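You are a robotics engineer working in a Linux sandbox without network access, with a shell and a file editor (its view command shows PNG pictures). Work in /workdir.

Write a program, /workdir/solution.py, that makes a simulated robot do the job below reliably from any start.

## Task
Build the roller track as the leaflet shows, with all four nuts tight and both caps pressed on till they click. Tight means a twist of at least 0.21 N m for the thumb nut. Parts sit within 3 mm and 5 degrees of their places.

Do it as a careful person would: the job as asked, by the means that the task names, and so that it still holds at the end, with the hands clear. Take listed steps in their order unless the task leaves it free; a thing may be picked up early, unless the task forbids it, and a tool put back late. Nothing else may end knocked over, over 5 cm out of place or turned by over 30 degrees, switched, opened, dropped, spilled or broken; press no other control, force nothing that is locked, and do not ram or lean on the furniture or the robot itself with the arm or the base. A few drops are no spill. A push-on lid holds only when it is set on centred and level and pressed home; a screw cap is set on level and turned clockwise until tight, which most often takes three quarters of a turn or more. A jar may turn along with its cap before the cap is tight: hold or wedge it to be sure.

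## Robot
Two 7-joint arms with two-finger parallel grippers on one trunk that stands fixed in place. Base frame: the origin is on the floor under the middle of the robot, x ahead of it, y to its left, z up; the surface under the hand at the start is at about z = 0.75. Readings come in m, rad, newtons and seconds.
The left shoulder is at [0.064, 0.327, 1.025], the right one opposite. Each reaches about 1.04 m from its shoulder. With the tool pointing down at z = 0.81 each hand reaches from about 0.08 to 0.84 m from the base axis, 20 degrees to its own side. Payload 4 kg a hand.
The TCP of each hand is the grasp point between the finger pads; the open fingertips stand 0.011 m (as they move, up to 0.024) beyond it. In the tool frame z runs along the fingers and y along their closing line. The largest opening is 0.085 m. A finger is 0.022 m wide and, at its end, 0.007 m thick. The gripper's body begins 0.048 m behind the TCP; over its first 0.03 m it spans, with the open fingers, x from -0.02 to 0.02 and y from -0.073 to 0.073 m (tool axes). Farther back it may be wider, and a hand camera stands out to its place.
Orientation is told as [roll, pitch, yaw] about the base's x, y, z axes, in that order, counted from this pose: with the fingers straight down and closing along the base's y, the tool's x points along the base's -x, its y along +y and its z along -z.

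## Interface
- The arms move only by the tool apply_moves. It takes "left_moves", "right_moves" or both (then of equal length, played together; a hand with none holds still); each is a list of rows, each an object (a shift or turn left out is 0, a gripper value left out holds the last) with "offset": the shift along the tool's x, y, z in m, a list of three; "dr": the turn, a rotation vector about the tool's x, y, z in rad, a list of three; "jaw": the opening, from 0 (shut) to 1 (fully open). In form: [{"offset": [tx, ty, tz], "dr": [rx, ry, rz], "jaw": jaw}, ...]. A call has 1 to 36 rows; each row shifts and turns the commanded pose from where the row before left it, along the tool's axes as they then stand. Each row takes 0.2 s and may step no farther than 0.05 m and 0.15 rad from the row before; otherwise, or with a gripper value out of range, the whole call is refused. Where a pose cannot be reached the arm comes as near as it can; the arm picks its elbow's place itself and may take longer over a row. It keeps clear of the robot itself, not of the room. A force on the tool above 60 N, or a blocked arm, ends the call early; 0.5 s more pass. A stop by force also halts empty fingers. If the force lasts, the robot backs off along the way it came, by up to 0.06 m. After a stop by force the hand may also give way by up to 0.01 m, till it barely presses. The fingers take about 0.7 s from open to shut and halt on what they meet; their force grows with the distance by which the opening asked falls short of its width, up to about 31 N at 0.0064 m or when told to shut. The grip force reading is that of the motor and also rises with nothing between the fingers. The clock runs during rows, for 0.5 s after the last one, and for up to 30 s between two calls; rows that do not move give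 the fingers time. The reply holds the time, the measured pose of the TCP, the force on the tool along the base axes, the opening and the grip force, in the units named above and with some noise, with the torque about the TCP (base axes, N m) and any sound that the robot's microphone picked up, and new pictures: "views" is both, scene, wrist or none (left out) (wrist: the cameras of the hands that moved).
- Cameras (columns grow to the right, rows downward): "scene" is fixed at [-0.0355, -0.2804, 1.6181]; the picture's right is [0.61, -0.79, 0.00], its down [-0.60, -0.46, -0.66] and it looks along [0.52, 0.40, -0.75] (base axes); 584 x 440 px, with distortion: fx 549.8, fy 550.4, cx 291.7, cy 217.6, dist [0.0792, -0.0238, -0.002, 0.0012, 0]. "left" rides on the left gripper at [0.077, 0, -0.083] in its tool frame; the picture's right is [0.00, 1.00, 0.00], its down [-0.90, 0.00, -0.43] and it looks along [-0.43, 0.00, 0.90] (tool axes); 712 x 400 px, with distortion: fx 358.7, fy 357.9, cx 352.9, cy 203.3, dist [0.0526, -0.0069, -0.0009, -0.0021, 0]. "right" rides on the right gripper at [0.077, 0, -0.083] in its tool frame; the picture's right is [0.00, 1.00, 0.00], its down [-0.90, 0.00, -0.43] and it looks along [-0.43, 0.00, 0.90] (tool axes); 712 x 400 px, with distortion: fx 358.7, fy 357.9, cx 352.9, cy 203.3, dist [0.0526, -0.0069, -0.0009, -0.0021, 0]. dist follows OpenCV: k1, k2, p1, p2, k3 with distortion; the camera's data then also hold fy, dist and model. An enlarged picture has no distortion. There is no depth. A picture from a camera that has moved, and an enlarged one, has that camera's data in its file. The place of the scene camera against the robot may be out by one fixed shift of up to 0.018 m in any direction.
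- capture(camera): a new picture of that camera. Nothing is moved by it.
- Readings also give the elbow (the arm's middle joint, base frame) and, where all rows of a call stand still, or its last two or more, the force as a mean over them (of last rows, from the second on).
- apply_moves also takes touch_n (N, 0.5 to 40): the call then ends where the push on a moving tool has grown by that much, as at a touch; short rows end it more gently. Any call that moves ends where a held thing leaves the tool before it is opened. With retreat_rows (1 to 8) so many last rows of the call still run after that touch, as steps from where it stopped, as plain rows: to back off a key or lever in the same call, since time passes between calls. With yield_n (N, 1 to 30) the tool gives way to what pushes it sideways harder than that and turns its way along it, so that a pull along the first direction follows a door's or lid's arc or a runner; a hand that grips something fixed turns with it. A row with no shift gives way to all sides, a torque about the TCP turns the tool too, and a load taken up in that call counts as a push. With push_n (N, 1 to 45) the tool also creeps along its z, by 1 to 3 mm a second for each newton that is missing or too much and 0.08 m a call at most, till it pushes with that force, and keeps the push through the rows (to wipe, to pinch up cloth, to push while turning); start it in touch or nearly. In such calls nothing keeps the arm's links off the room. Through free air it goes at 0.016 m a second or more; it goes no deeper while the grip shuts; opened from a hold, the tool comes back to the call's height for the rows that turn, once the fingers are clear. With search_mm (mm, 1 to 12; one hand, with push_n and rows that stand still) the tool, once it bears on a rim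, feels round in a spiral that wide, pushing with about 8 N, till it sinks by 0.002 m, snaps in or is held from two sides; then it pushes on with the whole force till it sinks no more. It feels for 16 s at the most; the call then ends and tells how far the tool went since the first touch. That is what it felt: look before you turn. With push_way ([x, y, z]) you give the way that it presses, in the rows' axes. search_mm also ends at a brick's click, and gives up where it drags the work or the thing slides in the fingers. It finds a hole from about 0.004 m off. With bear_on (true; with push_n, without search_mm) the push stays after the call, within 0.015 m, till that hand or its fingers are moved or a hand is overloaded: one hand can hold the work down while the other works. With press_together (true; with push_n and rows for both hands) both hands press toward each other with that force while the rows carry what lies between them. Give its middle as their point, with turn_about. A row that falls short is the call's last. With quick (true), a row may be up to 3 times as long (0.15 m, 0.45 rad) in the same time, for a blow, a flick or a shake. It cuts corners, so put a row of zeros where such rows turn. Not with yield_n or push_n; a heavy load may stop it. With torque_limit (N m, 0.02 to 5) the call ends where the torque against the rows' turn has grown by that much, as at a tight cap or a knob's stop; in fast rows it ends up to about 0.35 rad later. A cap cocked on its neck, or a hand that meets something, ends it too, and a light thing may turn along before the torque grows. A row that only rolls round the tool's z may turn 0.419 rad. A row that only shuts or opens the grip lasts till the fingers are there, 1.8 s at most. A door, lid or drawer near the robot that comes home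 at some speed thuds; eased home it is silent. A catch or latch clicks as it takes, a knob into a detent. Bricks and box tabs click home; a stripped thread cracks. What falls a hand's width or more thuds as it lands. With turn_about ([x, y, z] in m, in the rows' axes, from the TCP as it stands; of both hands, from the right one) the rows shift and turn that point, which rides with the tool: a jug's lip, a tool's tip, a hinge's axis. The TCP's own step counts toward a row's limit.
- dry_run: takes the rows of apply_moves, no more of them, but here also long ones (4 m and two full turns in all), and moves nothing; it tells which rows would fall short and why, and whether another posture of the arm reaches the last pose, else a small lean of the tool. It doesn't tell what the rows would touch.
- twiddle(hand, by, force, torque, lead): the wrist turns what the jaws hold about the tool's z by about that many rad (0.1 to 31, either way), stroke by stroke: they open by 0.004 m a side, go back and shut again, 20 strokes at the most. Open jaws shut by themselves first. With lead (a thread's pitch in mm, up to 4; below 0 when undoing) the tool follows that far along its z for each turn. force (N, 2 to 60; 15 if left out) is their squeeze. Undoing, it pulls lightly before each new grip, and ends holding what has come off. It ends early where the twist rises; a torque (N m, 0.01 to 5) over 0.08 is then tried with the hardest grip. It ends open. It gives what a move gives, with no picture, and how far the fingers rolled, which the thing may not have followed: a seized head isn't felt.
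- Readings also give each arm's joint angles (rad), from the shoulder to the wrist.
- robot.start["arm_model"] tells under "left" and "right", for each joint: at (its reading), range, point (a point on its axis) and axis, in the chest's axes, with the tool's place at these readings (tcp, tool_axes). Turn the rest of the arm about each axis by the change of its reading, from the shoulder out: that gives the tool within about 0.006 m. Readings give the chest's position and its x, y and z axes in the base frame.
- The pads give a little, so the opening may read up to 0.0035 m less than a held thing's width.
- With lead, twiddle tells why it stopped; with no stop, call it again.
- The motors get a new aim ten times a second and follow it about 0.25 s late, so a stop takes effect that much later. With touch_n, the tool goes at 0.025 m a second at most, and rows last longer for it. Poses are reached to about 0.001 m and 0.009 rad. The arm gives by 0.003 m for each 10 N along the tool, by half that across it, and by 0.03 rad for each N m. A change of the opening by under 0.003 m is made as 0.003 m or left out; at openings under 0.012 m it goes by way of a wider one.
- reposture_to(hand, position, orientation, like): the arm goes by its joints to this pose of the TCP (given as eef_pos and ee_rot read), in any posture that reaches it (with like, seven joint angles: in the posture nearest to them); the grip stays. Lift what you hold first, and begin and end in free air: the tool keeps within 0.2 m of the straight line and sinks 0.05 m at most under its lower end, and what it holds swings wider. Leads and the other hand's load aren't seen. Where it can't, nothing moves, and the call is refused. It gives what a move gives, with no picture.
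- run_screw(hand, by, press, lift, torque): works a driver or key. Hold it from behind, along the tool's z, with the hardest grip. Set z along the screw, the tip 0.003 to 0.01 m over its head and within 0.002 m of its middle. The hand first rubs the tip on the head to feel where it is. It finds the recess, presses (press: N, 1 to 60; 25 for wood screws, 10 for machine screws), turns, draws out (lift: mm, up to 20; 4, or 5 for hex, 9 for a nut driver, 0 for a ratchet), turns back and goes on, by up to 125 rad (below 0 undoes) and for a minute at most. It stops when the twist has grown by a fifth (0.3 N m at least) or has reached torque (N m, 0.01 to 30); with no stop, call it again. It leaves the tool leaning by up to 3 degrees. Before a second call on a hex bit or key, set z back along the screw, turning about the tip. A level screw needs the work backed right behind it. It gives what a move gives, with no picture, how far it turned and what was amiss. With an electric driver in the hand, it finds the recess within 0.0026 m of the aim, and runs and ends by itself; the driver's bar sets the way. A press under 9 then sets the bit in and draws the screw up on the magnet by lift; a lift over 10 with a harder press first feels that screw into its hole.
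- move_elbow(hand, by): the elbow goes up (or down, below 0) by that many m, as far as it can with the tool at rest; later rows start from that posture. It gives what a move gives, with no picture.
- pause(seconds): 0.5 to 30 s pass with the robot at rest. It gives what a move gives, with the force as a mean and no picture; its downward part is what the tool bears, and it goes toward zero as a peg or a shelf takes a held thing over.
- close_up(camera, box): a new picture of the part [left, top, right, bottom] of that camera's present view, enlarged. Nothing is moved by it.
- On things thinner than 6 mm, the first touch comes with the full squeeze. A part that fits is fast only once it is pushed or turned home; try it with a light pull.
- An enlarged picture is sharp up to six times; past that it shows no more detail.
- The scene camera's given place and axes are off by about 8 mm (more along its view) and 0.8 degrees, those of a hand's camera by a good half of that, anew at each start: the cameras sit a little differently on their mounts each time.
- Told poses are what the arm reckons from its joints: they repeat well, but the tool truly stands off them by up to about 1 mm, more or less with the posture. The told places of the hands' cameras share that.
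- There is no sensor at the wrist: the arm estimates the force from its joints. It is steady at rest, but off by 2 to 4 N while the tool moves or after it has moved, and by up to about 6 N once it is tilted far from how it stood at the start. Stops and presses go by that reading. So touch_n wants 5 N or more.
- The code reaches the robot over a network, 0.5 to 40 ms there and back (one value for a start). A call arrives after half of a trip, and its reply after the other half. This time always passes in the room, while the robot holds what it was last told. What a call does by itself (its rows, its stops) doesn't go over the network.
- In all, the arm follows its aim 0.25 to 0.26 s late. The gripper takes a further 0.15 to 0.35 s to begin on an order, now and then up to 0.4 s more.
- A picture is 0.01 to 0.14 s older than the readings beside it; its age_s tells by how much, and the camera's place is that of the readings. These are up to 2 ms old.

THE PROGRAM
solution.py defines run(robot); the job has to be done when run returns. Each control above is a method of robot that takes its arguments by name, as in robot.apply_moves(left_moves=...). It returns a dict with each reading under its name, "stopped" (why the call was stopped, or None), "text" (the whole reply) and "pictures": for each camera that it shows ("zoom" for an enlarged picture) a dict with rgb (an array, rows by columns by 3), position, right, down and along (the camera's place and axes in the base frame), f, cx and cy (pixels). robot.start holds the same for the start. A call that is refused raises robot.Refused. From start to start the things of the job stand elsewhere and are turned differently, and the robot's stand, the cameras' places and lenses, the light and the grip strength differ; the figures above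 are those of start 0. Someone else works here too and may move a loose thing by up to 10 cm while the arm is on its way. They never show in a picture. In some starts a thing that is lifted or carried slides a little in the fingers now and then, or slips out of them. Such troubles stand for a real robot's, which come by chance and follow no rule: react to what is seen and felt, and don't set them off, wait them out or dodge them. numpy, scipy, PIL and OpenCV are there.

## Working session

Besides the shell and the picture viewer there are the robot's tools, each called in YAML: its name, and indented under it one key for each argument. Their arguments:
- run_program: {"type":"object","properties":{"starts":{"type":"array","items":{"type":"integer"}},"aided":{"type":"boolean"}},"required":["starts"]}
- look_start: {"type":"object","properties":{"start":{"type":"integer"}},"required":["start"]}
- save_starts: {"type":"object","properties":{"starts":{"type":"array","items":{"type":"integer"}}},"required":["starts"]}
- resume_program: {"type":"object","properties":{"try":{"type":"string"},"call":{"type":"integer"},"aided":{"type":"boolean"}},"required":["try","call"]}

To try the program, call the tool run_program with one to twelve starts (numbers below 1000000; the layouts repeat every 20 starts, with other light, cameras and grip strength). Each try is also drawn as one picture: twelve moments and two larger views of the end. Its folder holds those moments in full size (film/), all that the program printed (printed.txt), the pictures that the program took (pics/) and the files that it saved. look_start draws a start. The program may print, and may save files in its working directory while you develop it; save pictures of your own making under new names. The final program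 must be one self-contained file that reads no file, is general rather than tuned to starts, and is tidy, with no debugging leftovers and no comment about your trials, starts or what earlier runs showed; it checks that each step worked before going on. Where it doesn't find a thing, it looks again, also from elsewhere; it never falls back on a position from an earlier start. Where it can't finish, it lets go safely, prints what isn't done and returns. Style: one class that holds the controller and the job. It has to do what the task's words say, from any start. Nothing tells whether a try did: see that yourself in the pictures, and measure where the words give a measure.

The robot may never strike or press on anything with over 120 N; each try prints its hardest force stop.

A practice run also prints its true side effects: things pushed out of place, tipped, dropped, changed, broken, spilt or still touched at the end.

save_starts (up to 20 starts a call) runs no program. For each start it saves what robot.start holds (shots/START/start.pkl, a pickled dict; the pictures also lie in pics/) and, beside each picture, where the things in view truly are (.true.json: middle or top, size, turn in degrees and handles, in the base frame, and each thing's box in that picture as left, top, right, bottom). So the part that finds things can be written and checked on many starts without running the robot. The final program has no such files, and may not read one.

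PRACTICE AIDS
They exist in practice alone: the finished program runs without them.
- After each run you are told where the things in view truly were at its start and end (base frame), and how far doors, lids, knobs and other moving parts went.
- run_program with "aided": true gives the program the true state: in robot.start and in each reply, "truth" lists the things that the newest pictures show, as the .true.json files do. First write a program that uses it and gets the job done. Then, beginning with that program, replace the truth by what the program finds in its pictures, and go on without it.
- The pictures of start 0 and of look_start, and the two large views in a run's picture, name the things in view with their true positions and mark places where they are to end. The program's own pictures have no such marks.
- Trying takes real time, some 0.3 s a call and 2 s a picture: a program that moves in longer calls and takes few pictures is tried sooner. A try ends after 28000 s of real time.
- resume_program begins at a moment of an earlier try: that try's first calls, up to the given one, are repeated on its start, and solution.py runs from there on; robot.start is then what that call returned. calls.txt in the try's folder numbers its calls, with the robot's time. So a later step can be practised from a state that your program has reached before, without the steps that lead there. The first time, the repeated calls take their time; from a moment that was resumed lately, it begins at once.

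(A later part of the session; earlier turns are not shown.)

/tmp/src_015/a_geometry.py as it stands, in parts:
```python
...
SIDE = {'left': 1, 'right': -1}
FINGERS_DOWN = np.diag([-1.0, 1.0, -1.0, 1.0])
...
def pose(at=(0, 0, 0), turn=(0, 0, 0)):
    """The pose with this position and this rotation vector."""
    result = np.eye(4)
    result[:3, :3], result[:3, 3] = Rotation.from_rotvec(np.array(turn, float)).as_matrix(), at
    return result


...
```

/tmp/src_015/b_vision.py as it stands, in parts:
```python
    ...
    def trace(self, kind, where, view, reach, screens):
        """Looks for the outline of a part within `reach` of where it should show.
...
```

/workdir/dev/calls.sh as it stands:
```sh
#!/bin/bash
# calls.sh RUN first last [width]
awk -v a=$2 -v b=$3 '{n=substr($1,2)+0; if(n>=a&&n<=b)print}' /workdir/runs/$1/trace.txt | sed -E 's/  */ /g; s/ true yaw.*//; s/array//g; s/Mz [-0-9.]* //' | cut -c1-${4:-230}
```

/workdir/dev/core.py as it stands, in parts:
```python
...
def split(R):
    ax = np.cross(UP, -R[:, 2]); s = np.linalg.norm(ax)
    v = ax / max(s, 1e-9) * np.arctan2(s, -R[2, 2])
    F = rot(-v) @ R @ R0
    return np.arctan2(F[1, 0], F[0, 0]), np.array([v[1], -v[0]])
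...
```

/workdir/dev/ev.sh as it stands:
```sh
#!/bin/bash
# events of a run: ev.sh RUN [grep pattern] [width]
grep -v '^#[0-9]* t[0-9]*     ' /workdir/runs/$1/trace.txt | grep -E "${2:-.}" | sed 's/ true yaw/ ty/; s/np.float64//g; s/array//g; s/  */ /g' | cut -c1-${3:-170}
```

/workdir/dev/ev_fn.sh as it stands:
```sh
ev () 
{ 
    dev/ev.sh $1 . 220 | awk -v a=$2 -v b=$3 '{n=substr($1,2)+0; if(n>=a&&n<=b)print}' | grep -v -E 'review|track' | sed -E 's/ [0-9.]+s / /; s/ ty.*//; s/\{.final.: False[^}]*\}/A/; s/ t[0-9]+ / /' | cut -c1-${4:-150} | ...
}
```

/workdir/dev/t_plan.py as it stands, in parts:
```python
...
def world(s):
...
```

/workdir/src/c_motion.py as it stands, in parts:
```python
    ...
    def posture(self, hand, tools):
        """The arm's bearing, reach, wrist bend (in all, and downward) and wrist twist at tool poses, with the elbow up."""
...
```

```bash
cd /workdir; dev/calls.sh 017_start83 946 953 400; dev/calls.sh 017_start89 920 924 400; cat > /tmp/t.py <<'E'
exec(open('/workdir/dev/t_plan.py').read().split("if __name__")[0])
import re,collections
d=world(0); R=[]
for f in glob.glob('/workdir/runs/01[2-7]*/trace.txt'):
    for l in open(f):
        m=re.search(r'apply (\w) \[([^]]*)\] \[([^]]*)\].* q \[([^]]*)\](.*)',l)
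        if m:
            h='left' if m[1]=='l' else 'right'; p,r,q=[np.array(x.split(),float) for x in m.groups()[1:4]]
            T=pose(p,Rotation.from_euler('xyz',r).as_rotvec())@FINGERS_DOWN; a=d.posture(h,T)
            R.append((a.bend,q[5],norm(a.way),q[3],SIDE[h]*(a.way+d.shoulder[h])[1],(a.way+d.shoulder[h])[0],'joint 6' in m[5],'other arm' in m[5],'out of reach' in m[5]))
            if 'out of reach' in m[5] and f.split('/')[3]<'017': print(f.split('/')[3],l.split()[0],np.round(R[-1][:6],2),m[5][50:150])
R=np.array(R,float)
for lo in np.arange(1.6,2.2,.1):
    r=R[(R[:,0]>lo)&(R[:,0]<lo+.1)]
    if len(r): print('bend %.1f'%lo,len(r),r[:,1].min(),r[:,1].max(),r[:,6].sum())
for lo in np.arange(-.34,-.15,.03):
    r=R[(R[:,4]>lo)&(R[:,4]<lo+.03)]
    if len(r): print('cross %.2f'%lo,len(r),r[:,5].min().round(2),r[:,7].sum())
print('stretch',np.sort(R[:,2])[-10:],R[:,3].min(),d.upper_arm+d.forearm)
E
python3 /tmp/t.py
```

```text
#946 t1786 identify sup 0.93 [0.89] end stop [ 0.624 -0.1735 0.8239] z[ 0.87 0.5 -0. ] x[-0. -0.] err [-1. 0.5 -2.1]
#946 t1786 plan end stop {} 0.5s ('left', 4.57, 'pick', ([ 30., 25., -43.]), 'place', ([-179., 0., -40.]), 'grip', ([ 0. , 0. , 17.9]), 0.011)
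#947 t1788 apply r [ 0.6342 -0.1981 0.9732] [-0. 1.05 -1.05] F [-0.1, -0.3, 2.1] w 0.0605 q [-0.2 1.3 -0.7 0.4 -0.3 2. 1.9] 
#948 t1793 repos r [ 0.3398 -0.4807 1.0297] [ 0. 0. -1.57] F [2.4, 0.5, 1.4] w 0.0605 q [-1. 0.1 -0.5 1.8 0. 1.2 2. ] 
#949 t1797 apply l [ 0.6092 -0.177 0.9087] [-0.02 -0.88 0.53] F [-0.1, 2.5, 7.8] w 0.0508 q [ 1. 1.3 -0.5 0.5 1.3 1.6 1.4] 
#950 t1798 apply l [ 0.6129 -0.1779 0.9067] [-0.04 -0.88 0.55] F [0.8, -1.1, 18.3] w 0.0513 q [ 1. 1.3 -0.5 0.5 1.3 1.6 1.4] 
#950 t1798 TROUBLE the left hand did not get where it was going (None)
#951 t1799 pause r [ 0.3398 -0.4799 1.0303] [ 0. 0. -1.57] F [1.7, -0.2, 1.2] w 0.0605 q [-1. 0.1 -0.5 1.8 0. 1.2 2. ] 
#952 t1801 apply l [ 0.6131 -0.1784 0.9065] [-0.04 -0.88 0.56] F [-0.8, 2.4, 1.3] w 0.0624 q [ 1. 1.3 -0.5 0.5 1.3 1.6 1.4] 
#953 t1802 apply l [ 0.6104 -0.1732 0.9137] [ 0.02 -0.87 0.51] F [0.2, 1.3, 1.3] w 0.0624 q [ 1. 1.3 -0.5 0.4 1.3 1.6 1.4] 
#920 t1756 identify sup 0.81 [0.77] end stop [ 0.6693 -0.1649 0.8223] z[0.92 0.4 0. ] x[-0.001 0.015] err [ 4.3 5.1 -3.7]
#920 t1756 plan end stop {} 1.7s ('left', 4.43, 'pick', ([ 23., 21., -46.]), 'place', ([-179., 1., -40.]), 'grip', ([-0. , 0. , 17.9]), 0.011)
#921 t1758 apply r [ 0.656 -0.182 0.9696] [-0. -0.87 1.05] F [-0.8, 0.0, 2.5] w 0.0602 q [-0.3 0.6 -0.2 1.7 -1. 0.8 -1.2] 
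#922 t1768 repos r [ 0.3401 -0.4797 1.0305] [-0. 0. -1.57] F [-0.2, 0.5, 0.6] w 0.0602 q [-1. 0.1 -0.5 1.8 0. 1.2 2. ] 
#923 t1772 apply l [ 0.6579 -0.1752 0.9105] [-0.02 -0.89 0.43] F [0.3, -0.9, 13.2] w 0.0512 q [ 0.9 1.3 -0.4 0.5 1.3 1.4 1.5] 
#923 t1772 TROUBLE the left hand did not get where it was going (None)
#924 t1774 pause r [ 0.34 -0.4797 1.0305] [-0. 0. -1.57] F [-0.4, -0.3, 0.8] w 0.0602 q [-1. 0.1 -0.5 1.8 0. 1.2 2. ] 
015_start64 #528 [ 1.28 -2.    0.56  1.4   0.11  0.55]  arm can: row 3 (row 3: joint 6, 7 at its end (1 is at the shoulder); short by 0.002 m and 0.105 rad
015_start62 #702 [ 1.4  -2.1   0.61  1.2   0.49  0.63]  arm can: row 3 (row 3: joint 6, 7 at its end (1 is at the shoulder); short by 0.001 m and 0.052 rad
012_start39 #413 [2.04 2.1  0.71 0.5  0.26 0.75]  arm can: row 2 (row 2: joint 6 at its end (1 is at the shoulder); short by 0.012 m and 0.017 rad) |
bend 1.6 1119 -1.9 1.8 0.0
bend 1.7 361 -1.9 1.9 0.0
bend 1.8 79 1.7 1.9 0.0
bend 1.9 49 1.8 2.0 0.0
bend 2.0 31 1.9 2.1 11.0
cross -0.34 73 0.17 5.0
cross -0.31 80 0.2 0.0
cross -0.28 111 0.23 0.0
cross -0.25 227 0.23 0.0
cross -0.22 232 0.23 0.0
cross -0.19 608 0.16 0.0
cross -0.16 438 0.22 0.0
stretch [0.7211 0.7213 0.7213 0.7224 0.7224 0.7224 0.7226 0.724  0.7246 0.7268] 0.3 0.7352149665522405
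```

```bash
cd /workdir; . dev/ev_fn.sh; grep TROUBLE runs/017_start82/trace.txt | head -7 | cut -c1-100; ev 017_start82 330 540 | grep -v None | cut -c1-170 | head -60
```

```text
#83 t138 TROUBLE INJECTED drop of roller row 1
#213 t345 TROUBLE INJECTED drop of guide rail row 3
#253 t429 TROUBLE INJECTED drop of guide rail row 0
#293 t513 TROUBLE INJECTED drop of guide rail row 2
#333 t598 TROUBLE INJECTED drop of guide rail row 1
#475 t893 TROUBLE the fingers met something above the guide rail
#520 t990 TROUBLE the guide rail is not where it was
      1 #333 TROUBLE INJECTED drop of guide rail row 1
      1 #363 survey frame [ 0.7105 -0.0231 0.7561] z[0. 0. 1.] x[1. 0.] err [ 0.5 1.9 -1.4]
      1 #363 loose [('rail', [0.596, -0.011, 0.766], [-0.0, 1.0, -0.0])]
      2 #363 plan guide rail {} ('left', 0.2, 'pick', ([90., -0., 0.]), 'place', ([90., 0., 0.]), 'grip', ([ 0. , 0. , 19.4]), 0.011)
      1 #366 identify sup 0.94 [0.84 0.92 0.89 0.89] guide rail [ 0.5453 -0.0202 0.7633] z[0. 0. 1.] x[0.003 1. ] err [ 0.3 1.8 -1.7]
      1 #366 plan guide rail {} ('left', 0.06, 'pick', ([90., -0., 0.]), 'place', ([90., 0., 0.]), 'grip', ([-0. , 0. , 19.4]), 0.011)
      1 #374 inhand sup [0.86 0.86 0.86 0.86 0.86 0.86 0.86] [ 0. -0.1 -0.1] [-0. -1. 4.] guide rail [ 0.6258 -0.0078 0.8403] z[-0. -0. -1.] x[-0.003 -1. ] er
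      1 #382 confirm True sup 0.93 [ 0.3 -0.2 0.1] guide rail [ 0.6262 -0.0083 0.8032] z[0. 0.01 1. ] x[0.003 1. ] err [ 0.2 2.7 -1.8]
      1 #409 survey frame [ 0.7112 -0.0233 0.7561] z[0. 0. 1.] x[1. 0.002] err [ 1.2 1.7 -1.4]
      1 #409 loose [('rail', [0.595, -0.011, 0.768], [0.0, 1.0, -0.0])]
      1 #409 plandrag guide rail right [-0.02 -0.0001 0. ] yaw -180 [-0.014 -0.0001 0.0332]
      1 #413 identify sup 0.91 [0.86 0.88 0.83 0.85] guide rail [ 0.5959 -0.0104 0.7666] z[1. 0.01 0. ] x[-0.011 1. ] err [ 0.9 1.6 -0.4]
      1 #413 plandrag guide rail right [-0.02 -0.0002 0. ] yaw -179 [-0.014 -0.0001 0.0332]
      1 #421 identify sup 0.94 [0.9] guide rail [ 0.591 -0.0106 0.7632] z[ 0. -0. 1.] x[-0.079 0.997] err [ 0. 1.4 -1.8]
      1 #421 plan guide rail {} ('right', 0.22, 'pick', ([-90., -0., -0.]), 'place', ([-90., -0., -0.]), 'grip', ([-0. , -0. , 19.4]), 0.011)
      1 #457 survey frame [ 0.6173 -0.02 0.7561] z[0. 0. 1.] x[0.998 0.063] err [ 0.3 2. -1.4]
      1 #457 loose []
      1 #457 plandrag guide rail right [-0.0231 0.0096 0. ] yaw -158 [-0.0074 -0.0031 0.0307]
      1 #461 identify sup 0.92 [0.63 0.89 0.86 0.87] guide rail [ 0.5098 -0.0117 0.7633] z[ 0. -0. 1.] x[-0.064 0.998] err [ 0.8 1.3 -1.7]
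      1 #461 plandrag guide rail right [-0.025 0. 0. ] yaw -150 [-0.0069 -0.004 0.0307]
      1 #469 identify sup 0.94 [0.91] guide rail [ 0.4773 -0.0109 0.7554] z[-0. 0. 1.] x[0.008 1. ] err [ 0.3 2.1 -1.6]
      1 #469 plan guide rail {} ('right', 2.07, 'pick', ([-90., 10., -0.]), 'place', ([-86., 10., 1.]), 'grip', ([-0.7, 0. , 23.2]), 0.005)
      1 #472 identify sup 0.92 [0.88 0.84] guide rail [ 0.4769 -0.0108 0.7547] z[-0. 0. 1.] x[0.009 1. ] err [-0.1 2.2 -2.3]
      1 #472 plan guide rail {} ('right', 1.99, 'pick', ([-91., 10., -0.]), 'place', ([-86., 10., 1.]), 'grip', ([-0.8, 0. , 23.9]), 0.005)
      1 #475 TROUBLE the fingers met something above the guide rail
      1 #504 survey frame [ 0.6169 -0.0202 0.7561] z[0. 0. 1.] x[0.998 0.063] err [-0.1 1.8 -1.4]
      1 #504 loose []
      1 #504 plandrag guide rail left [-0.0106 -0.0106 0. ] yaw 135 [0. 0. 0.0315]
      1 #507 identify sup 0.86 [0.79 0.85 0.8 0.77] guide rail [ 0.4782 -0.0118 0.7575] z[-0.02 0.01 1. ] x[0.011 1. ] err [1.2 1.2 0.5]
      1 #507 plandrag guide rail left [-0.0106 -0.0106 0. ] yaw 135 [0. 0. 0.0319]
      1 #515 identify sup 0.00 [0.] guide rail [ 0.4685 -0.0168 0.7573] z[1. 0.03 0. ] x[-0.031 1. ] err [-63.5 -4.8 -47.7]
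      1 #515 plandrag guide rail right [0.02 0.0006 0. ] yaw -178 [0.014 0.0004 0.0332]
      1 #520 identify sup 0.06 [0.08 0.04] guide rail [ 0.4771 -0.0196 0.7638] z[-0. 0. 1.] x[-0.088 0.996] err [-54.9 -7.6 -41.2]
      1 #520 TROUBLE the guide rail is not where it was
```

```bash
cd /workdir; . dev/ev_fn.sh; grep TROUBLE runs/017_start93/trace.txt | head -7 | cut -c1-100; ev 017_start93 240 400 | grep -v None | cut -c1-170 | head -40
```

```text
#119 t200 TROUBLE INJECTED drop of roller row 0
#213 t357 TROUBLE INJECTED drop of guide rail row 1
#271 t460 TROUBLE INJECTED drop of guide rail row 3
#326 t569 TROUBLE INJECTED drop of guide rail row 4
#370 t668 TROUBLE the guide rail is not where it was
#407 t741 TROUBLE the fingers met something above the guide rail
#455 t838 TROUBLE the fingers met something above the guide rail
      1 #243 survey frame [0.5606 0.0253 0.7569] z[0. 0. 1.] x[ 1. -0.001] err [ 0.6 0.3 -0.6]
      1 #243 loose []
      2 #243 plan guide rail {} ('left', 0.21, 'pick', ([91., -0., -0.]), 'place', ([90., 0., -0.]), 'grip', ([ 0. , -0. , 19.4]), 0.011)
      1 #246 identify sup 0.91 [0.86 0.76 0.9 0.9 ] guide rail [0.4203 0.031 0.7644] z[-0. -0. 1.] x[-0.008 1. ] err [ 0.3 0. -0.6]
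      1 #246 plan guide rail {} ('left', 0.05, 'pick', ([90., 0., -0.]), 'place', ([90., 0., -0.]), 'grip', ([ 0. , -0. , 19.4]), 0.011)
      1 #254 inhand sup [0.87 0.87 0.88 0.86 0.87 0.86 0.88] [-0. -0.3 -0.4] [-0. 1. -1.] guide rail [0.4763 0.04 0.8426] z[-0. -0. -1.] x[ 0.005 -1. ] err [ 
      1 #261 confirm True sup 0.89 [ 0.7 0.2 -0.2] guide rail [0.4762 0.0406 0.8037] z[ 0. -0.01 1. ] x[0.001 1. ] err [ 1.2 0.6 -1.3]
      2 #261 plan guide rail {} ('left', 0.47, 'pick', ([90., -0., 0.]), 'place', ([90., 0., -0.]), 'grip', ([ 0. , 0. , 19.4]), 0.011)
      1 #264 identify sup 0.96 [0.92 0.92 0.89] guide rail [0.369 0.0297 0.7651] z[0. 0. 1.] x[0.001 1. ] err [ 1. -0.3 0.1]
      1 #264 plan guide rail {} ('left', 0.46, 'pick', ([90., -0., 0.]), 'place', ([90., 0., -0.]), 'grip', ([ 0. , -0. , 19.4]), 0.011)
      1 #271 TROUBLE INJECTED drop of guide rail row 3
      1 #301 survey frame [0.5605 0.0252 0.7569] z[0. 0. 1.] x[ 1. -0.001] err [ 0.5 0.2 -0.6]
      1 #301 loose []
      1 #301 plan guide rail A ('left', 2.06, 'pick', ([ 92., 10., -15.]), 'place', ([-180., 0., 10.]), 'grip', ([ 0.9, -0. , 24.7]), 0.005)
      1 #304 identify sup 0.92 [0.79 0.87 0.87 0.86] guide rail [0.4385 0.0338 0.7652] z[-0. 0. 1.] x[-0.01 1. ] err [ 0.5 -0.2 0.2]
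      1 #304 plan guide rail A ('left', 1.85, 'pick', ([ 92., 10., -15.]), 'place', ([-180., 0., 10.]), 'grip', ([ 0.9, -0. , 24.5]), 0.005)
      1 #316 identify sup 0.94 [0.9] guide rail [0.5096 0.2843 0.7666] z[-0. -0. 1.] x[-1. -0.018] err [3.6 1.3 1.6]
      1 #316 plan guide rail {} ('left', 0.44, 'pick', ([-179., 0., -0.]), 'place', ([90., 0., -0.]), 'grip', ([-0. , 0. , 19.4]), 0.011)
      1 #319 identify sup 0.95 [0.9 0.9] guide rail [0.5109 0.2842 0.7677] z[-0. -0. 1.] x[-1. -0.018] err [4.9 1.2 2.7]
      1 #319 plan guide rail {} ('left', 0.44, 'pick', ([-179., 0., -0.]), 'place', ([90., 0., -0.]), 'grip', ([ 0. , 0. , 19.4]), 0.011)
      1 #326 TROUBLE INJECTED drop of guide rail row 4
      1 #356 survey frame [0.5607 0.0253 0.7569] z[0. 0. 1.] x[ 1. -0.001] err [ 0.7 0.3 -0.6]
      1 #356 loose []
      1 #356 plandrag guide rail left [0.0096 0.0231 0. ] yaw 157 [0. 0. 0.0307]
      1 #359 identify sup 0.91 [0.8 0.89 0.85 0.87] guide rail [0.5238 0.2067 0.7643] z[0. 0. 1.] x[1. 0.001] err [ 0.8 0.7 -0.7]
      1 #359 plandrag guide rail left [0.0096 0.0231 0. ] yaw 157 [0. 0. 0.0307]
      1 #367 identify sup 0.80 [0.73] guide rail [0.5356 0.2313 0.764 ] z[-0. -1. 0.] x[ 1. -0.] err [ 2.6 6.3 -1. ]
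      1 #367 plandrag guide rail left [0. 0.02 0. ] yaw 90 [0. 0.014 0.0332]
      1 #370 identify sup 0.61 [0.4 0.26] guide rail [0.5339 0.227 0.7613] z[ 0.02 -0.97 0.22] x[1. 0.02] err [ 0.9 2. -3.7]
      1 #370 TROUBLE the guide rail is not where it was
```

```bash
cd /workdir; ls; wc -l src/*; cat build.sh; cat src/b0_head.py src/a_geometry.py
```

```text
build.sh
dev
pics
runs
shots
solution.py
src
start0
  292 src/a_geometry.py
   23 src/b0_head.py
  161 src/b_vision.py
  125 src/c_motion.py
  194 src/d_world.py
  170 src/e_plan.py
  306 src/f_job.py
 1271 total
#!/bin/bash
# usage: build.sh [extra dev files]  -> solution.py
cd /workdir; cat src/a_geometry.py src/b0_head.py src/b_vision.py src/c_motion.py src/d_world.py src/e_plan.py src/f_job.py "$@" > solution.py; python3 -c "import ast;ast.parse(open('solution.py').read())"; wc -l solution.py


class RollerTrack:
    """Drives the robot through the job. A step that goes wrong raises RuntimeError and is tried afresh."""

    def __init__(self, robot):
        self.robot, self.state = robot, robot.start
        joints = {hand: np.array(robot.start['arm_model'][hand]['point']) for hand in SIDE}
        self.shoulder = {hand: robot.start['chest position'] + points[1] @ np.array(robot.start['chest axes'])
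                         for hand, points in joints.items()}
        links = np.diff([*joints['left'][1::2], robot.start['arm_model']['left']['tcp']], axis=0)
        self.upper_arm, self.forearm, self.hand_length = norm(links, axis=1)
        self.mount = {hand: np.eye(4) for hand in SIDE}
        self.gain, self.calibrated = {}, set()
        self.on_tool = {hand: inv(self.tool(hand)) @ self.make_view(hand, self.state['pictures'][hand]).told for hand in SIDE}
        self.grid = np.dstack(np.meshgrid(np.arange(0.2, 0.98, CELL), np.arange(-0.66, 0.66, CELL), indexing='ij'))
        self.surface = TABLE
        self.overview, self.surveys, self.misses, self.snags = [], 0, [], []
        self.back_edge = 0.0
        self.frame, self.parts, self.put_in = None, [], {}
        self.held = None
        self.parked = set()

"""Builds the roller track: six rollers, two guide rails, four thumb nuts, the end stop and two caps.

Each part is found in the hand cameras' pictures by fitting the outline of its known shape, is gripped in a way that
suits both where it lies and where it belongs, is measured again in the fingers, and is looked at once it is in place.
Poses are 4 x 4 matrices; lengths are in metres and angles in radians.
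"""
import re
from itertools import product
from types import SimpleNamespace as Record

import cv2
import numpy as np
from numpy.linalg import inv, norm
from scipy.linalg import block_diag
from scipy.spatial.transform import Rotation

X, Y, UP = np.eye(3)
QUARTER = np.pi / 2
SIDE = {'left': 1, 'right': -1}
FINGERS_DOWN = np.diag([-1.0, 1.0, -1.0, 1.0])
FULL_OPENING = 0.085
TABLE = 0.75                 # about; the true height is measured
CELL = 0.003                 # of the top views
FINE = CELL / 3              # of the height map
TRAVEL = 0.145               # height of the TCP over the work surface between places
HOVER = 0.06                 # how far above a grip the hand takes its last look
PITCH = 0.001                # of the studs' thread
GLANCING = 0.27              # sine of the angle under which a face mirrors the wood instead of showing its paint
PATIENCE = 12                # setbacks in a row, with nothing gained, after which the job is given up
TIGHT = 0.4                  # N m; well over the 0.21 asked for, as the wrist's estimate is rough
# From where a hand looks over the table: how far ahead, how far to its own side, and how far turned to that side.
LOOKOUTS = [(0.44, 0.32, 1.57), (0.62, 0.32, 1.57), (0.62, 0.26, 0.6), (0.54, 0.16, 1.57), (0.54, -0.02, 1.57),
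            (0.42, 0.08, 0.2)]


# ---------------------------------------------------------------- poses

def unit(vectors):
    return vectors / (norm(vectors, axis=-1, keepdims=True) + 1e-12)


def dot(a, b):
    return np.sum(a * b, axis=-1)


def ramp(value, zero, one):
    return np.clip((value - zero) / (one - zero), 0, 1)


def pose(at=(0, 0, 0), turn=(0, 0, 0)):
    """The pose with this position and this rotation vector."""
    result = np.eye(4)
    result[:3, :3], result[:3, 3] = Rotation.from_rotvec(np.array(turn, float)).as_matrix(), at
    return result


def turn_of(poses):
    return Rotation.from_matrix(poses[..., :3, :3]).as_rotvec()


def placed(where, points):
    return points @ where[:3, :3].T + where[:3, 3]


def nudged(where, shift=(0, 0, 0), turn=(0, 0, 0)):
    """A pose shifted, and turned about its own origin, in the base's axes."""
    return pose(where[:3, 3] + shift, turn) @ pose(-where[:3, 3]) @ where


def raised(where, height):
    return pose(height * UP) @ where


def tool_pose(at, yaw, lean=(0, 0, 0)):
    """Fingers down, turned about the vertical and then leant by a level rotation vector."""
    return pose(at, lean) @ pose(turn=yaw * UP) @ FINGERS_DOWN


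def righting(axis):
    """The rotation vector that takes the vertical to this direction."""
    about = np.cross(UP, axis)
    return unit(about) * np.arctan2(norm(about), axis[2])


def yaw_and_lean(tool, near):
    """The inverse of tool_pose, with the yaw taken within half a turn of `near`."""
    lean = righting(-tool[:3, 2])
    level = pose(turn=-lean) @ tool @ FINGERS_DOWN
    return near + (np.arctan2(level[1, 0], level[0, 0]) - near + np.pi) % (2 * np.pi) - np.pi, lean


def spins(count, axis=UP):
    return np.array([pose(turn=axis * 2 * np.pi * k / count) for k in range(count)])


# ---------------------------------------------------------------- shapes

def ring(radius, z, x=0.0, y=0.0, count=32):
    angle = np.arange(count) * 2 * np.pi / count
    return np.column_stack([x + radius * np.cos(angle), y + radius * np.sin(angle), np.full(count, z)])


def along_edges(starts, ends, lefts, rights, spacing):
    """Points along edges, each with the edge's direction and the normals of the faces to its left and right."""
    rows = []
    for start, end, left, right in zip(*np.broadcast_arrays(starts, ends, lefts, rights)):
        count = max(1, round(norm(end - start) / spacing))
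        rows += [[start + (end - start) * (k + 0.5) / count, unit(end - start), left, right] for k in range(count)]
    return np.array(rows)


def piece(low, high, paint=None, spacing=0.004):
    """A convex solid between two rings of corners. Its outline is looked for where it has a paint."""
    next_low, next_high = np.roll(low, -1, 0), np.roll(high, -1, 0)
    sides = unit(np.cross(next_low - low, high - low))
    normals = np.vstack([sides, -UP, UP])
    faces = np.column_stack([normals, dot(normals, np.vstack([low, low[0], high[0]]))])
    edges = paint and np.vstack([along_edges(low, high, np.roll(sides, 1, 0), sides, spacing),
                                 along_edges(high, next_high, UP, sides, spacing),
                                 along_edges(low, next_low, sides, -UP, spacing)])
    return Record(faces=faces, corners=np.vstack([low, high]), paint=paint, edges=edges)


def block(x, y, z, *looks, **more):
    (x0, x1), (y0, y1) = sorted(x), sorted(y)
    return piece(*[np.array([[x0, y0, h], [x1, y0, h], [x1, y1, h], [x0, y1, h]]) for h in z], *looks, **more)


def rod(radius, z, *looks, x=0.0, y=0.0, count=32, **more):
    return piece(*[ring(radius, h, x, y, count) for h in z], *looks, **more)


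def rim(radius, z, x=0.0):
    """A circle on a part's upper (z above 0) or lower side that shows as a step in brightness."""
    corners = ring(radius / np.cos(np.pi / 16), z, x, count=16)
    return Record(paint='rim', edges=along_edges(corners, np.roll(corners, -1, 0), np.sign(z) * UP, 0 * UP, 1))


def band(radius, z):
    """A circle round a part's girth, beyond which it is darker toward its end."""
    corners = ring(radius, z)[::-1 if z > 0 else 1]
    ends = np.roll(corners, -1, 0)
    return Record(paint='band', edges=along_edges(corners, ends, unit((corners + ends) * [1, 1, 0]), 0 * UP, 1))


def faces_at(where, solid):
    normals = solid.faces[:, :3] @ where[:3, :3].T
    return np.column_stack([normals, solid.faces[:, 3] + normals @ where[:3, 3]])


def span(faces, origins, ways, margin=0.0):
    """At which t the lines origin + t * way enter and leave a convex solid; they miss it if entry comes last."""
    speed = ways @ faces[:, :3].T
    speed = np.where(abs(speed) < 1e-9, 1e-9, speed)
    t = (faces[:, 3] + margin - origins @ faces[:, :3].T) / speed
    return np.where(speed < 0, t, -np.inf).max(-1), np.where(speed > 0, t, np.inf).min(-1)


def tip_length(opening):
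    """How far the fingertips stand beyond the TCP: they swing on an arc."""
    return np.sqrt(0.057 ** 2 - (opening / 2 - 0.006) ** 2) - 0.033


def finger_blocks(opening):
    half, tip = opening / 2, tip_length(opening)
    return [block((-wide, wide), (side * (half + inner), side * min(half + outer, 0.075)), (tip - back, tip - front))
            for side in (-1, 1) for wide, inner, outer, front, back in
            ((0.011, 0, 0.008, 0, 0.038), (0.011, 0.004, 0.014, 0.012, 0.05),
             (0.016, 0.004, 0.03, 0.044, 0.064), (0.02, 0.004, 0.042, 0.062, 0.08))]


def filling(blocks, spacing):
    """Points that fill upright blocks."""
    grids = [np.meshgrid(*[np.linspace(low, high, int((high - low) / spacing) + 2)
                           for low, high in zip(each.corners.min(0), each.corners.max(0))]) for each in blocks]
    return np.vstack([np.stack(grid, -1).reshape(-1, 3) for grid in grids])


HAND_BODY = filling([block((-0.024, 0.024), (-0.077, 0.077), (-0.08, -0.045)),
                     block((-0.046, 0.046), (-0.05, 0.05), (-0.2, -0.08)),
                     block((0.03, 0.102), (-0.05, 0.05), (-0.125, -0.066))], 0.01)


# ---------------------------------------------------------------- the kit

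def make_kind(name, pieces, rims=(), rests=((0, 0, 0),), round_=False, reversible=False, paint=None,
              home=None, **more):
    """A kind of part. `rests` are the ways it can lie, the right way first; `twins` turn it into itself."""
    twins = spins(24) if round_ else spins(2)
    if reversible:
        twins = np.vstack([twins, twins @ pose(turn=np.pi * Y)])
    outline = {}
    for each in [*pieces, *rims]:
        if each.paint:
            outline.setdefault(each.paint, []).append(each.edges)
    corners = np.vstack([each.corners for each in pieces])
    rests = [pose(turn=turn) for turn in rests]
    return Record(name=name, pieces=pieces, outline={paint: np.vstack(edges) for paint, edges in outline.items()},
                  paint=paint or pieces[0].paint, corners=corners, twins=twins, round=round_, home=home,
                  rests=[raised(rest, -placed(rest, corners)[:, 2].min()) for rest in rests], **more)


STUDS = [(x, y) for y in (-0.085, 0.115) for x in (-0.085, 0.085)]
PEGS = [(x, -0.153) for x in (-0.045, 0.045)]

# The frame's origin is on the surface under its middle; x runs across it and y along it, away from the pegs.
FRAME = make_kind(
    'frame',
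    [block((side * 0.076, side * 0.097), (-0.165, 0.165), (0.004, 0.04), 'blue', spacing=0.005) for side in (-1, 1)]
    + [block((-0.096, 0.096), (-0.165, -0.141), (0.004, 0.04), 'blue'),
       block((-0.096, 0.096), (0.145, 0.165), (0.003, 0.016), 'blue')]
    + [rod(0.003, (0.04, 0.066), x=x, y=y, count=8) for x, y in STUDS]
    + [rod(0.004, (0.04, 0.079), x=x, y=y, count=8) for x, y in PEGS],
    plan_size=(0.194, 0.33))
SHADE = block((-0.078, 0.078), (-0.036, 0.036), (0, 0.03))

# `widths` are gripped across the part's y (and z), in its middle or `shifts` to one side; the fingertips reach `bite`
# past `waist`, at least `least_bite`; `entry` is how far above its seat the part first meets the frame.
ROLLER = make_kind(
    'roller', [rod(0.012, (-0.068, 0.068)), rod(0.0125, (-0.074, -0.068), 'black'),
               rod(0.0125, (0.068, 0.074), 'black'), rod(0.004, (-0.092, 0.092), count=8)],
    [band(0.0125, z) for z in (-0.068, 0.068)],
    rests=[QUARTER * Y], round_=True, reversible=True, paint='steel', plan_size=(0.136, 0.022),
    widths=[0.025], shifts=[], waist=0.0, bite=0.011, least_bite=0.005, entry=0.011,
    seats=[pose((0, -0.11 + 0.05 * k, 0.034), QUARTER * Y) for k in range(6)])
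RAIL = make_kind(
    'guide rail', [block((-0.145, 0.145), (-0.0095, 0.0095), (-0.007, 0.007), 'yellow', spacing=0.005)],
    [rim(0.0036, z, x) for z in (-0.007, 0.007) for x in (-0.1, 0.1)],
    rests=[(0, 0, 0), QUARTER * X], reversible=True, plan_size=(0.29, 0.022),
    widths=[0.019], shifts=[], waist=0.0, bite=0.0045, least_bite=-0.003, entry=0.026,
    seats=[pose((x, 0.015, 0.047), QUARTER * UP) for x in (-0.085, 0.085)])
NUT = make_kind(
    'thumb nut', [rod(0.0139, (-0.002, 0.008), 'black'), rod(0.007, (-0.008, -0.001), 'black', count=16)],
    [rim(0.0032, 0.008), rim(0.0032, -0.008)],
    rests=[(0, 0, 0), QUARTER * Y, np.pi * Y, 0.71 * Y], round_=True, home=0.062, plan_size=(0.029, 0.029),
    widths=[0.028], shifts=[0.005], waist=0.003, bite=0.007, least_bite=-0.002, entry=0.006,
    seats=[pose((x, y, 0.068)) for x, y in STUDS])
STOP = make_kind(
    'end stop', [block((-0.068, 0.068), (-0.01, 0.01), (-0.015, 0.015), 'red')],
    [rim(0.0047, z, x) for z in (-0.015, 0.015) for x in (-0.045, 0.045)],
    rests=[(0, 0, 0), QUARTER * Y, QUARTER * X], reversible=True, plan_size=(0.138, 0.03),
    widths=[0.02, 0.03], shifts=[0.025, 0.045], waist=0.0, bite=0.006, least_bite=-0.006, entry=0.039,
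    seats=[pose((0, -0.153, 0.055))])
CAP = make_kind(
    'cap', [rod(0.008, (-0.008, 0.005), 'steel'), piece(ring(0.008, 0.005), ring(0.005, 0.008), 'steel')],
    [rim(0.005, 0.008), rim(0.008, 0.005), rim(0.008, -0.008), rim(0.0043, -0.008)],
    rests=[(0, 0, 0), QUARTER * Y, np.pi * Y], round_=True, home=0.078, plan_size=(0.018, 0.018),
    widths=[0.016], shifts=[0.005], waist=0.0, bite=0.004, least_bite=-0.003, entry=0.006,
    seats=[pose((x, y, 0.081)) for x, y in PEGS])
LEAFLET_ORDER = [ROLLER, RAIL, NUT, STOP, CAP]
ORDER_OF = {kind.name: step for step, kind in enumerate(LEAFLET_ORDER)}


# ---------------------------------------------------------------- pictures

def likeness(rgb, paint):
    """How much each colour looks like a paint, from 0 to 1. Colours are scaled so that bare wood is (1.1, 1, 0.8)."""
    red, green, blue = np.moveaxis(np.log(rgb + 0.06), -1, 0)
    cool, light = blue - red, rgb[..., 1]
    neutral = ramp(cool, -0.27, 0.02) * ramp(cool, 0.6, 0.4)
    if paint == 'blue':
        return 0.6 * ramp(cool, -0.28, 0.1) + 0.4 * ramp(cool, 0.2, 0.6)
    if paint == 'yellow':
        return ramp(cool, -0.5, -0.9) * ramp(green - red, -0.65, -0.45)
    if paint == 'red':
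        return ramp(green - red, -0.35, -0.7)
    if paint == 'black':
        return ramp(light, 1.45, 0.6) * ramp(cool, -0.3, -0.05) * ramp(cool, 0.65, 0.45)
    if paint == 'steel':
        return neutral * ramp(light, 0.3, 1.2)
    return red + green + blue


def project(view, camera, points):
    """The pixels at which points show, and their depths."""
    local = (points - camera[:3, 3]) @ camera[:3, :3]
    depth = np.maximum(local[..., 2], 1e-3)
    x, y = local[..., 0] / depth, local[..., 1] / depth
    k1, k2, p1, p2 = view.lens[:4]
    square = np.minimum(x * x + y * y, 2.5)
    swell = 1 + k1 * square + k2 * square ** 2
    bent = np.stack([x * swell + 2 * p1 * x * y + p2 * (square + 2 * x * x),
                     y * swell + p1 * (square + 2 * y * y) + 2 * p2 * x * y], -1)
    return (bent * view.focal + view.middle).astype(np.float32), depth


def inside(view, pixels, margin=3):
    return np.all((pixels > margin) & (pixels < np.array(view.rgb.shape[1::-1]) - 1 - margin), axis=-1)


def sample(picture, pixels):
    return cv2.remap(picture, pixels, None, cv2.INTER_LINEAR, borderMode=cv2.BORDER_REPLICATE)
```

```bash
cd /workdir; cat src/c_motion.py
```

```text
    # ------------------------------------------------------------ moving

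    def call(self, control, **arguments):
        reply = getattr(self.robot, control)(**arguments)
        if 'left_eef_pos' in reply:
            self.state = reply
        return reply

    def tool(self, hand):
        turn = Rotation.from_euler('xyz', self.state[hand + '_ee_rot']).as_rotvec()
        return pose(self.state[hand + '_eef_pos'], turn) @ FINGERS_DOWN

    def opening(self, hand):
        return self.state[hand + '_width']

    def posture(self, hand, tools):
        """The arm's bearing, reach, wrist bend (in all, and downward) and wrist twist at tool poses, with the elbow up."""
        along = tools[..., :3, 2]
        way = tools[..., :3, 3] - self.hand_length * along - self.shoulder[hand]
        stretch = norm(way, axis=-1, keepdims=True)
        cosine = np.clip((self.forearm ** 2 + stretch ** 2 - self.upper_arm ** 2) / (2 * self.forearm * stretch), -1, 1)
        level = unit(np.cross(UP, way))
        forearm = cosine * unit(way) + np.sqrt(1 - cosine ** 2) * np.cross(level, unit(way))
        twist = np.arctan2(-dot(forearm, tools[..., :3, 1]), -dot(forearm, tools[..., :3, 0])) % (2 * np.pi)
        return Record(bearing=np.arctan2(way[..., 1], way[..., 0]), way=way, twist=twist,
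                      bend=np.arccos(np.clip(dot(forearm, along), -1, 1)), droop=dot(np.cross(level, forearm), along))

    def strain(self, hand, tools, lift=0.0):
        """How awkward tool poses are for an arm; infinite where it cannot take them and rise from them by `lift`."""
        arm = self.posture(hand, tools)
        spare = self.upper_arm + self.forearm - 0.008 - norm(arm.way + lift * UP, axis=-1)
        lean, twist = np.arccos(np.clip(-tools[..., 2, 2], -1, 1)), abs(arm.twist - np.pi)
        cost = 3 * lean ** 2 + 0.6 * ramp(spare, 0.04, 0) ** 2 + ramp(twist, 1.8, 2.7) ** 2 + 0.03 * twist
        possible = ((spare > 0) & (norm(arm.way[..., :2], axis=-1) > 0.24) & (twist < 2.7)
                    & (arm.bend > 0.4) & (arm.bend < 1.9) & (arm.droop > -0.1) & (lean < 1.14))
        return np.where(possible, cost, np.inf)

    def within_reach(self, hand, tool):
        """A tool pose, drawn toward the shoulder as far as needed."""
        way = self.posture(hand, tool).way
        level = np.sqrt((self.upper_arm + self.forearm - 0.015) ** 2 - way[2] ** 2)
        return nudged(tool, -unit(way * [1, 1, 0]) * max(0, norm(way[:2]) - level))

    def move(self, hand, *targets, step=0.045, jaw=None, **options):
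        """Takes the tool through poses in straight lines, and says why if it was stopped."""
        now, rows = self.tool(hand), []
        twist = np.pi - SIDE[hand] * self.state[hand + '_joint angles'][6]
        here = np.hstack([now[:3, 3], *yaw_and_lean(now, self.posture(hand, now).bearing + twist)])
        for target in targets:
            arm = self.posture(hand, target)
            there = np.hstack([target[:3, 3], *yaw_and_lean(target, arm.bearing + arm.twist)])
            change = there - here
            count = int(max(norm(change[:3]) / step, (abs(change[3]) + norm(change[4:])) / 0.14)) + 1
            for each in np.linspace(here, there, count + 1)[1:]:
                then = tool_pose(each[:3], each[3], each[4:])
                rows.append({'offset': (inv(now) @ then)[:3, 3].tolist(), 'dr': turn_of(inv(now) @ then).tolist()})
                now = then
            here = there
        if jaw is not None:
            rows[0]['jaw'] = min(jaw / FULL_OPENING, 1.0)
        self.parked.discard(hand)
        for first in range(0, len(rows), 36):
            stopped = self.call('apply_moves', **{hand + '_moves': rows[first:first + 36]}, **options)['stopped']
            if stopped:
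                return stopped
        return None

    def glide(self, hand, *targets, **options):
        """A move through free air, which has to arrive."""
        stopped = self.move(hand, *targets, **options)
        error = inv(self.tool(hand)) @ targets[-1]
        if stopped or norm(error[:3, 3]) > 0.008 or norm(turn_of(error)) > 0.05:
            raise RuntimeError(f'the {hand} hand did not get where it was going ({stopped})')

    def travel(self, hand, target, jaw=None):
        """Goes to a pose by way of a height that clears the work, with the other arm out of the way."""
        for other in SIDE.keys() - {hand}:
            self.park(other)
        now = self.tool(hand)
        error = inv(now) @ target
        if norm((target - now)[:2, 3]) < 0.015 and norm(turn_of(error)) < 0.15:
            return self.glide(hand, target, jaw=jaw)
        ceiling = self.surface + TRAVEL
        if self.held:
            ceiling += max(0, -min(placed(each @ self.held.grip, self.held.part.kind.corners)[:, 2].min() - each[2, 3]
                                   for each in (now, target)) - 0.04)
        over = [self.within_reach(hand, raised(each, ceiling - each[2, 3])) if each[2, 3] < ceiling - 0.005 else each
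                for each in (now, target)]
        self.glide(hand, *(over[1:] if over[0] is now else over), jaw=jaw)
        if over[1] is not target:
            self.glide(hand, target, step=0.03)

    def push(self, hand, force, **options):
        """Presses straight down with a force, and gives the reply's text."""
        way = (-UP @ self.tool(hand)[:3, :3]).tolist()
        return self.call('apply_moves', **{hand + '_moves': [{}] * 8}, push_n=force, push_way=way, **options)['text']

    def set_jaws(self, hand, opening):
        self.call('apply_moves', **{hand + '_moves': [{'jaw': min(opening / FULL_OPENING, 1.0)}]})

    def park(self, hand):
        """Takes an arm to its own side and gives it the posture that the plans count on."""
        if hand in self.parked:
            return
        now, spot = self.tool(hand), np.array([0.34, 0.48 * SIDE[hand], TABLE + 0.28])
        if now[2, 3] < self.surface + TRAVEL + 0.06:
            self.move(hand, self.within_reach(hand, raised(now, self.surface + TRAVEL + 0.07 - now[2, 3])))
        like = [-1.0, 0.4, -0.5, 1.6, 0.2, 1.3, 1.8]
        self.call('reposture_to', hand=hand, position=spot.tolist(), orientation=[0, 0, QUARTER * SIDE[hand]], like=like)
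        self.parked.add(hand)

    def look(self, hand, part=None):
        """A view from a hand's camera, enlarged round a part if one is given."""
        if part is None:
            return self.make_view(hand, self.call('capture', camera=hand)['pictures'][hand])
        wide = self.make_view(hand, self.robot.start['pictures'][hand])
        camera = self.tool(hand) @ self.on_tool[hand] @ self.mount[hand]
        pixels, depth = project(wide, camera, placed(part.pose, part.kind.corners))
        size, margin = np.array(wide.rgb.shape[1::-1]), 0.014 * wide.focal[0] / np.median(depth)
        low, high = np.clip([pixels.min(0) - margin, pixels.max(0) + margin], 0, size)
        half = size * np.clip(np.max((high - low) / size), 0.25, 1) / 2
        middle = np.clip((low + high) / 2, half, size - half)
        box = [int(each) for each in (*(middle - half), *(middle + half))]
        return self.make_view(hand, self.call('close_up', camera=hand, box=box)['pictures']['zoom'])
```

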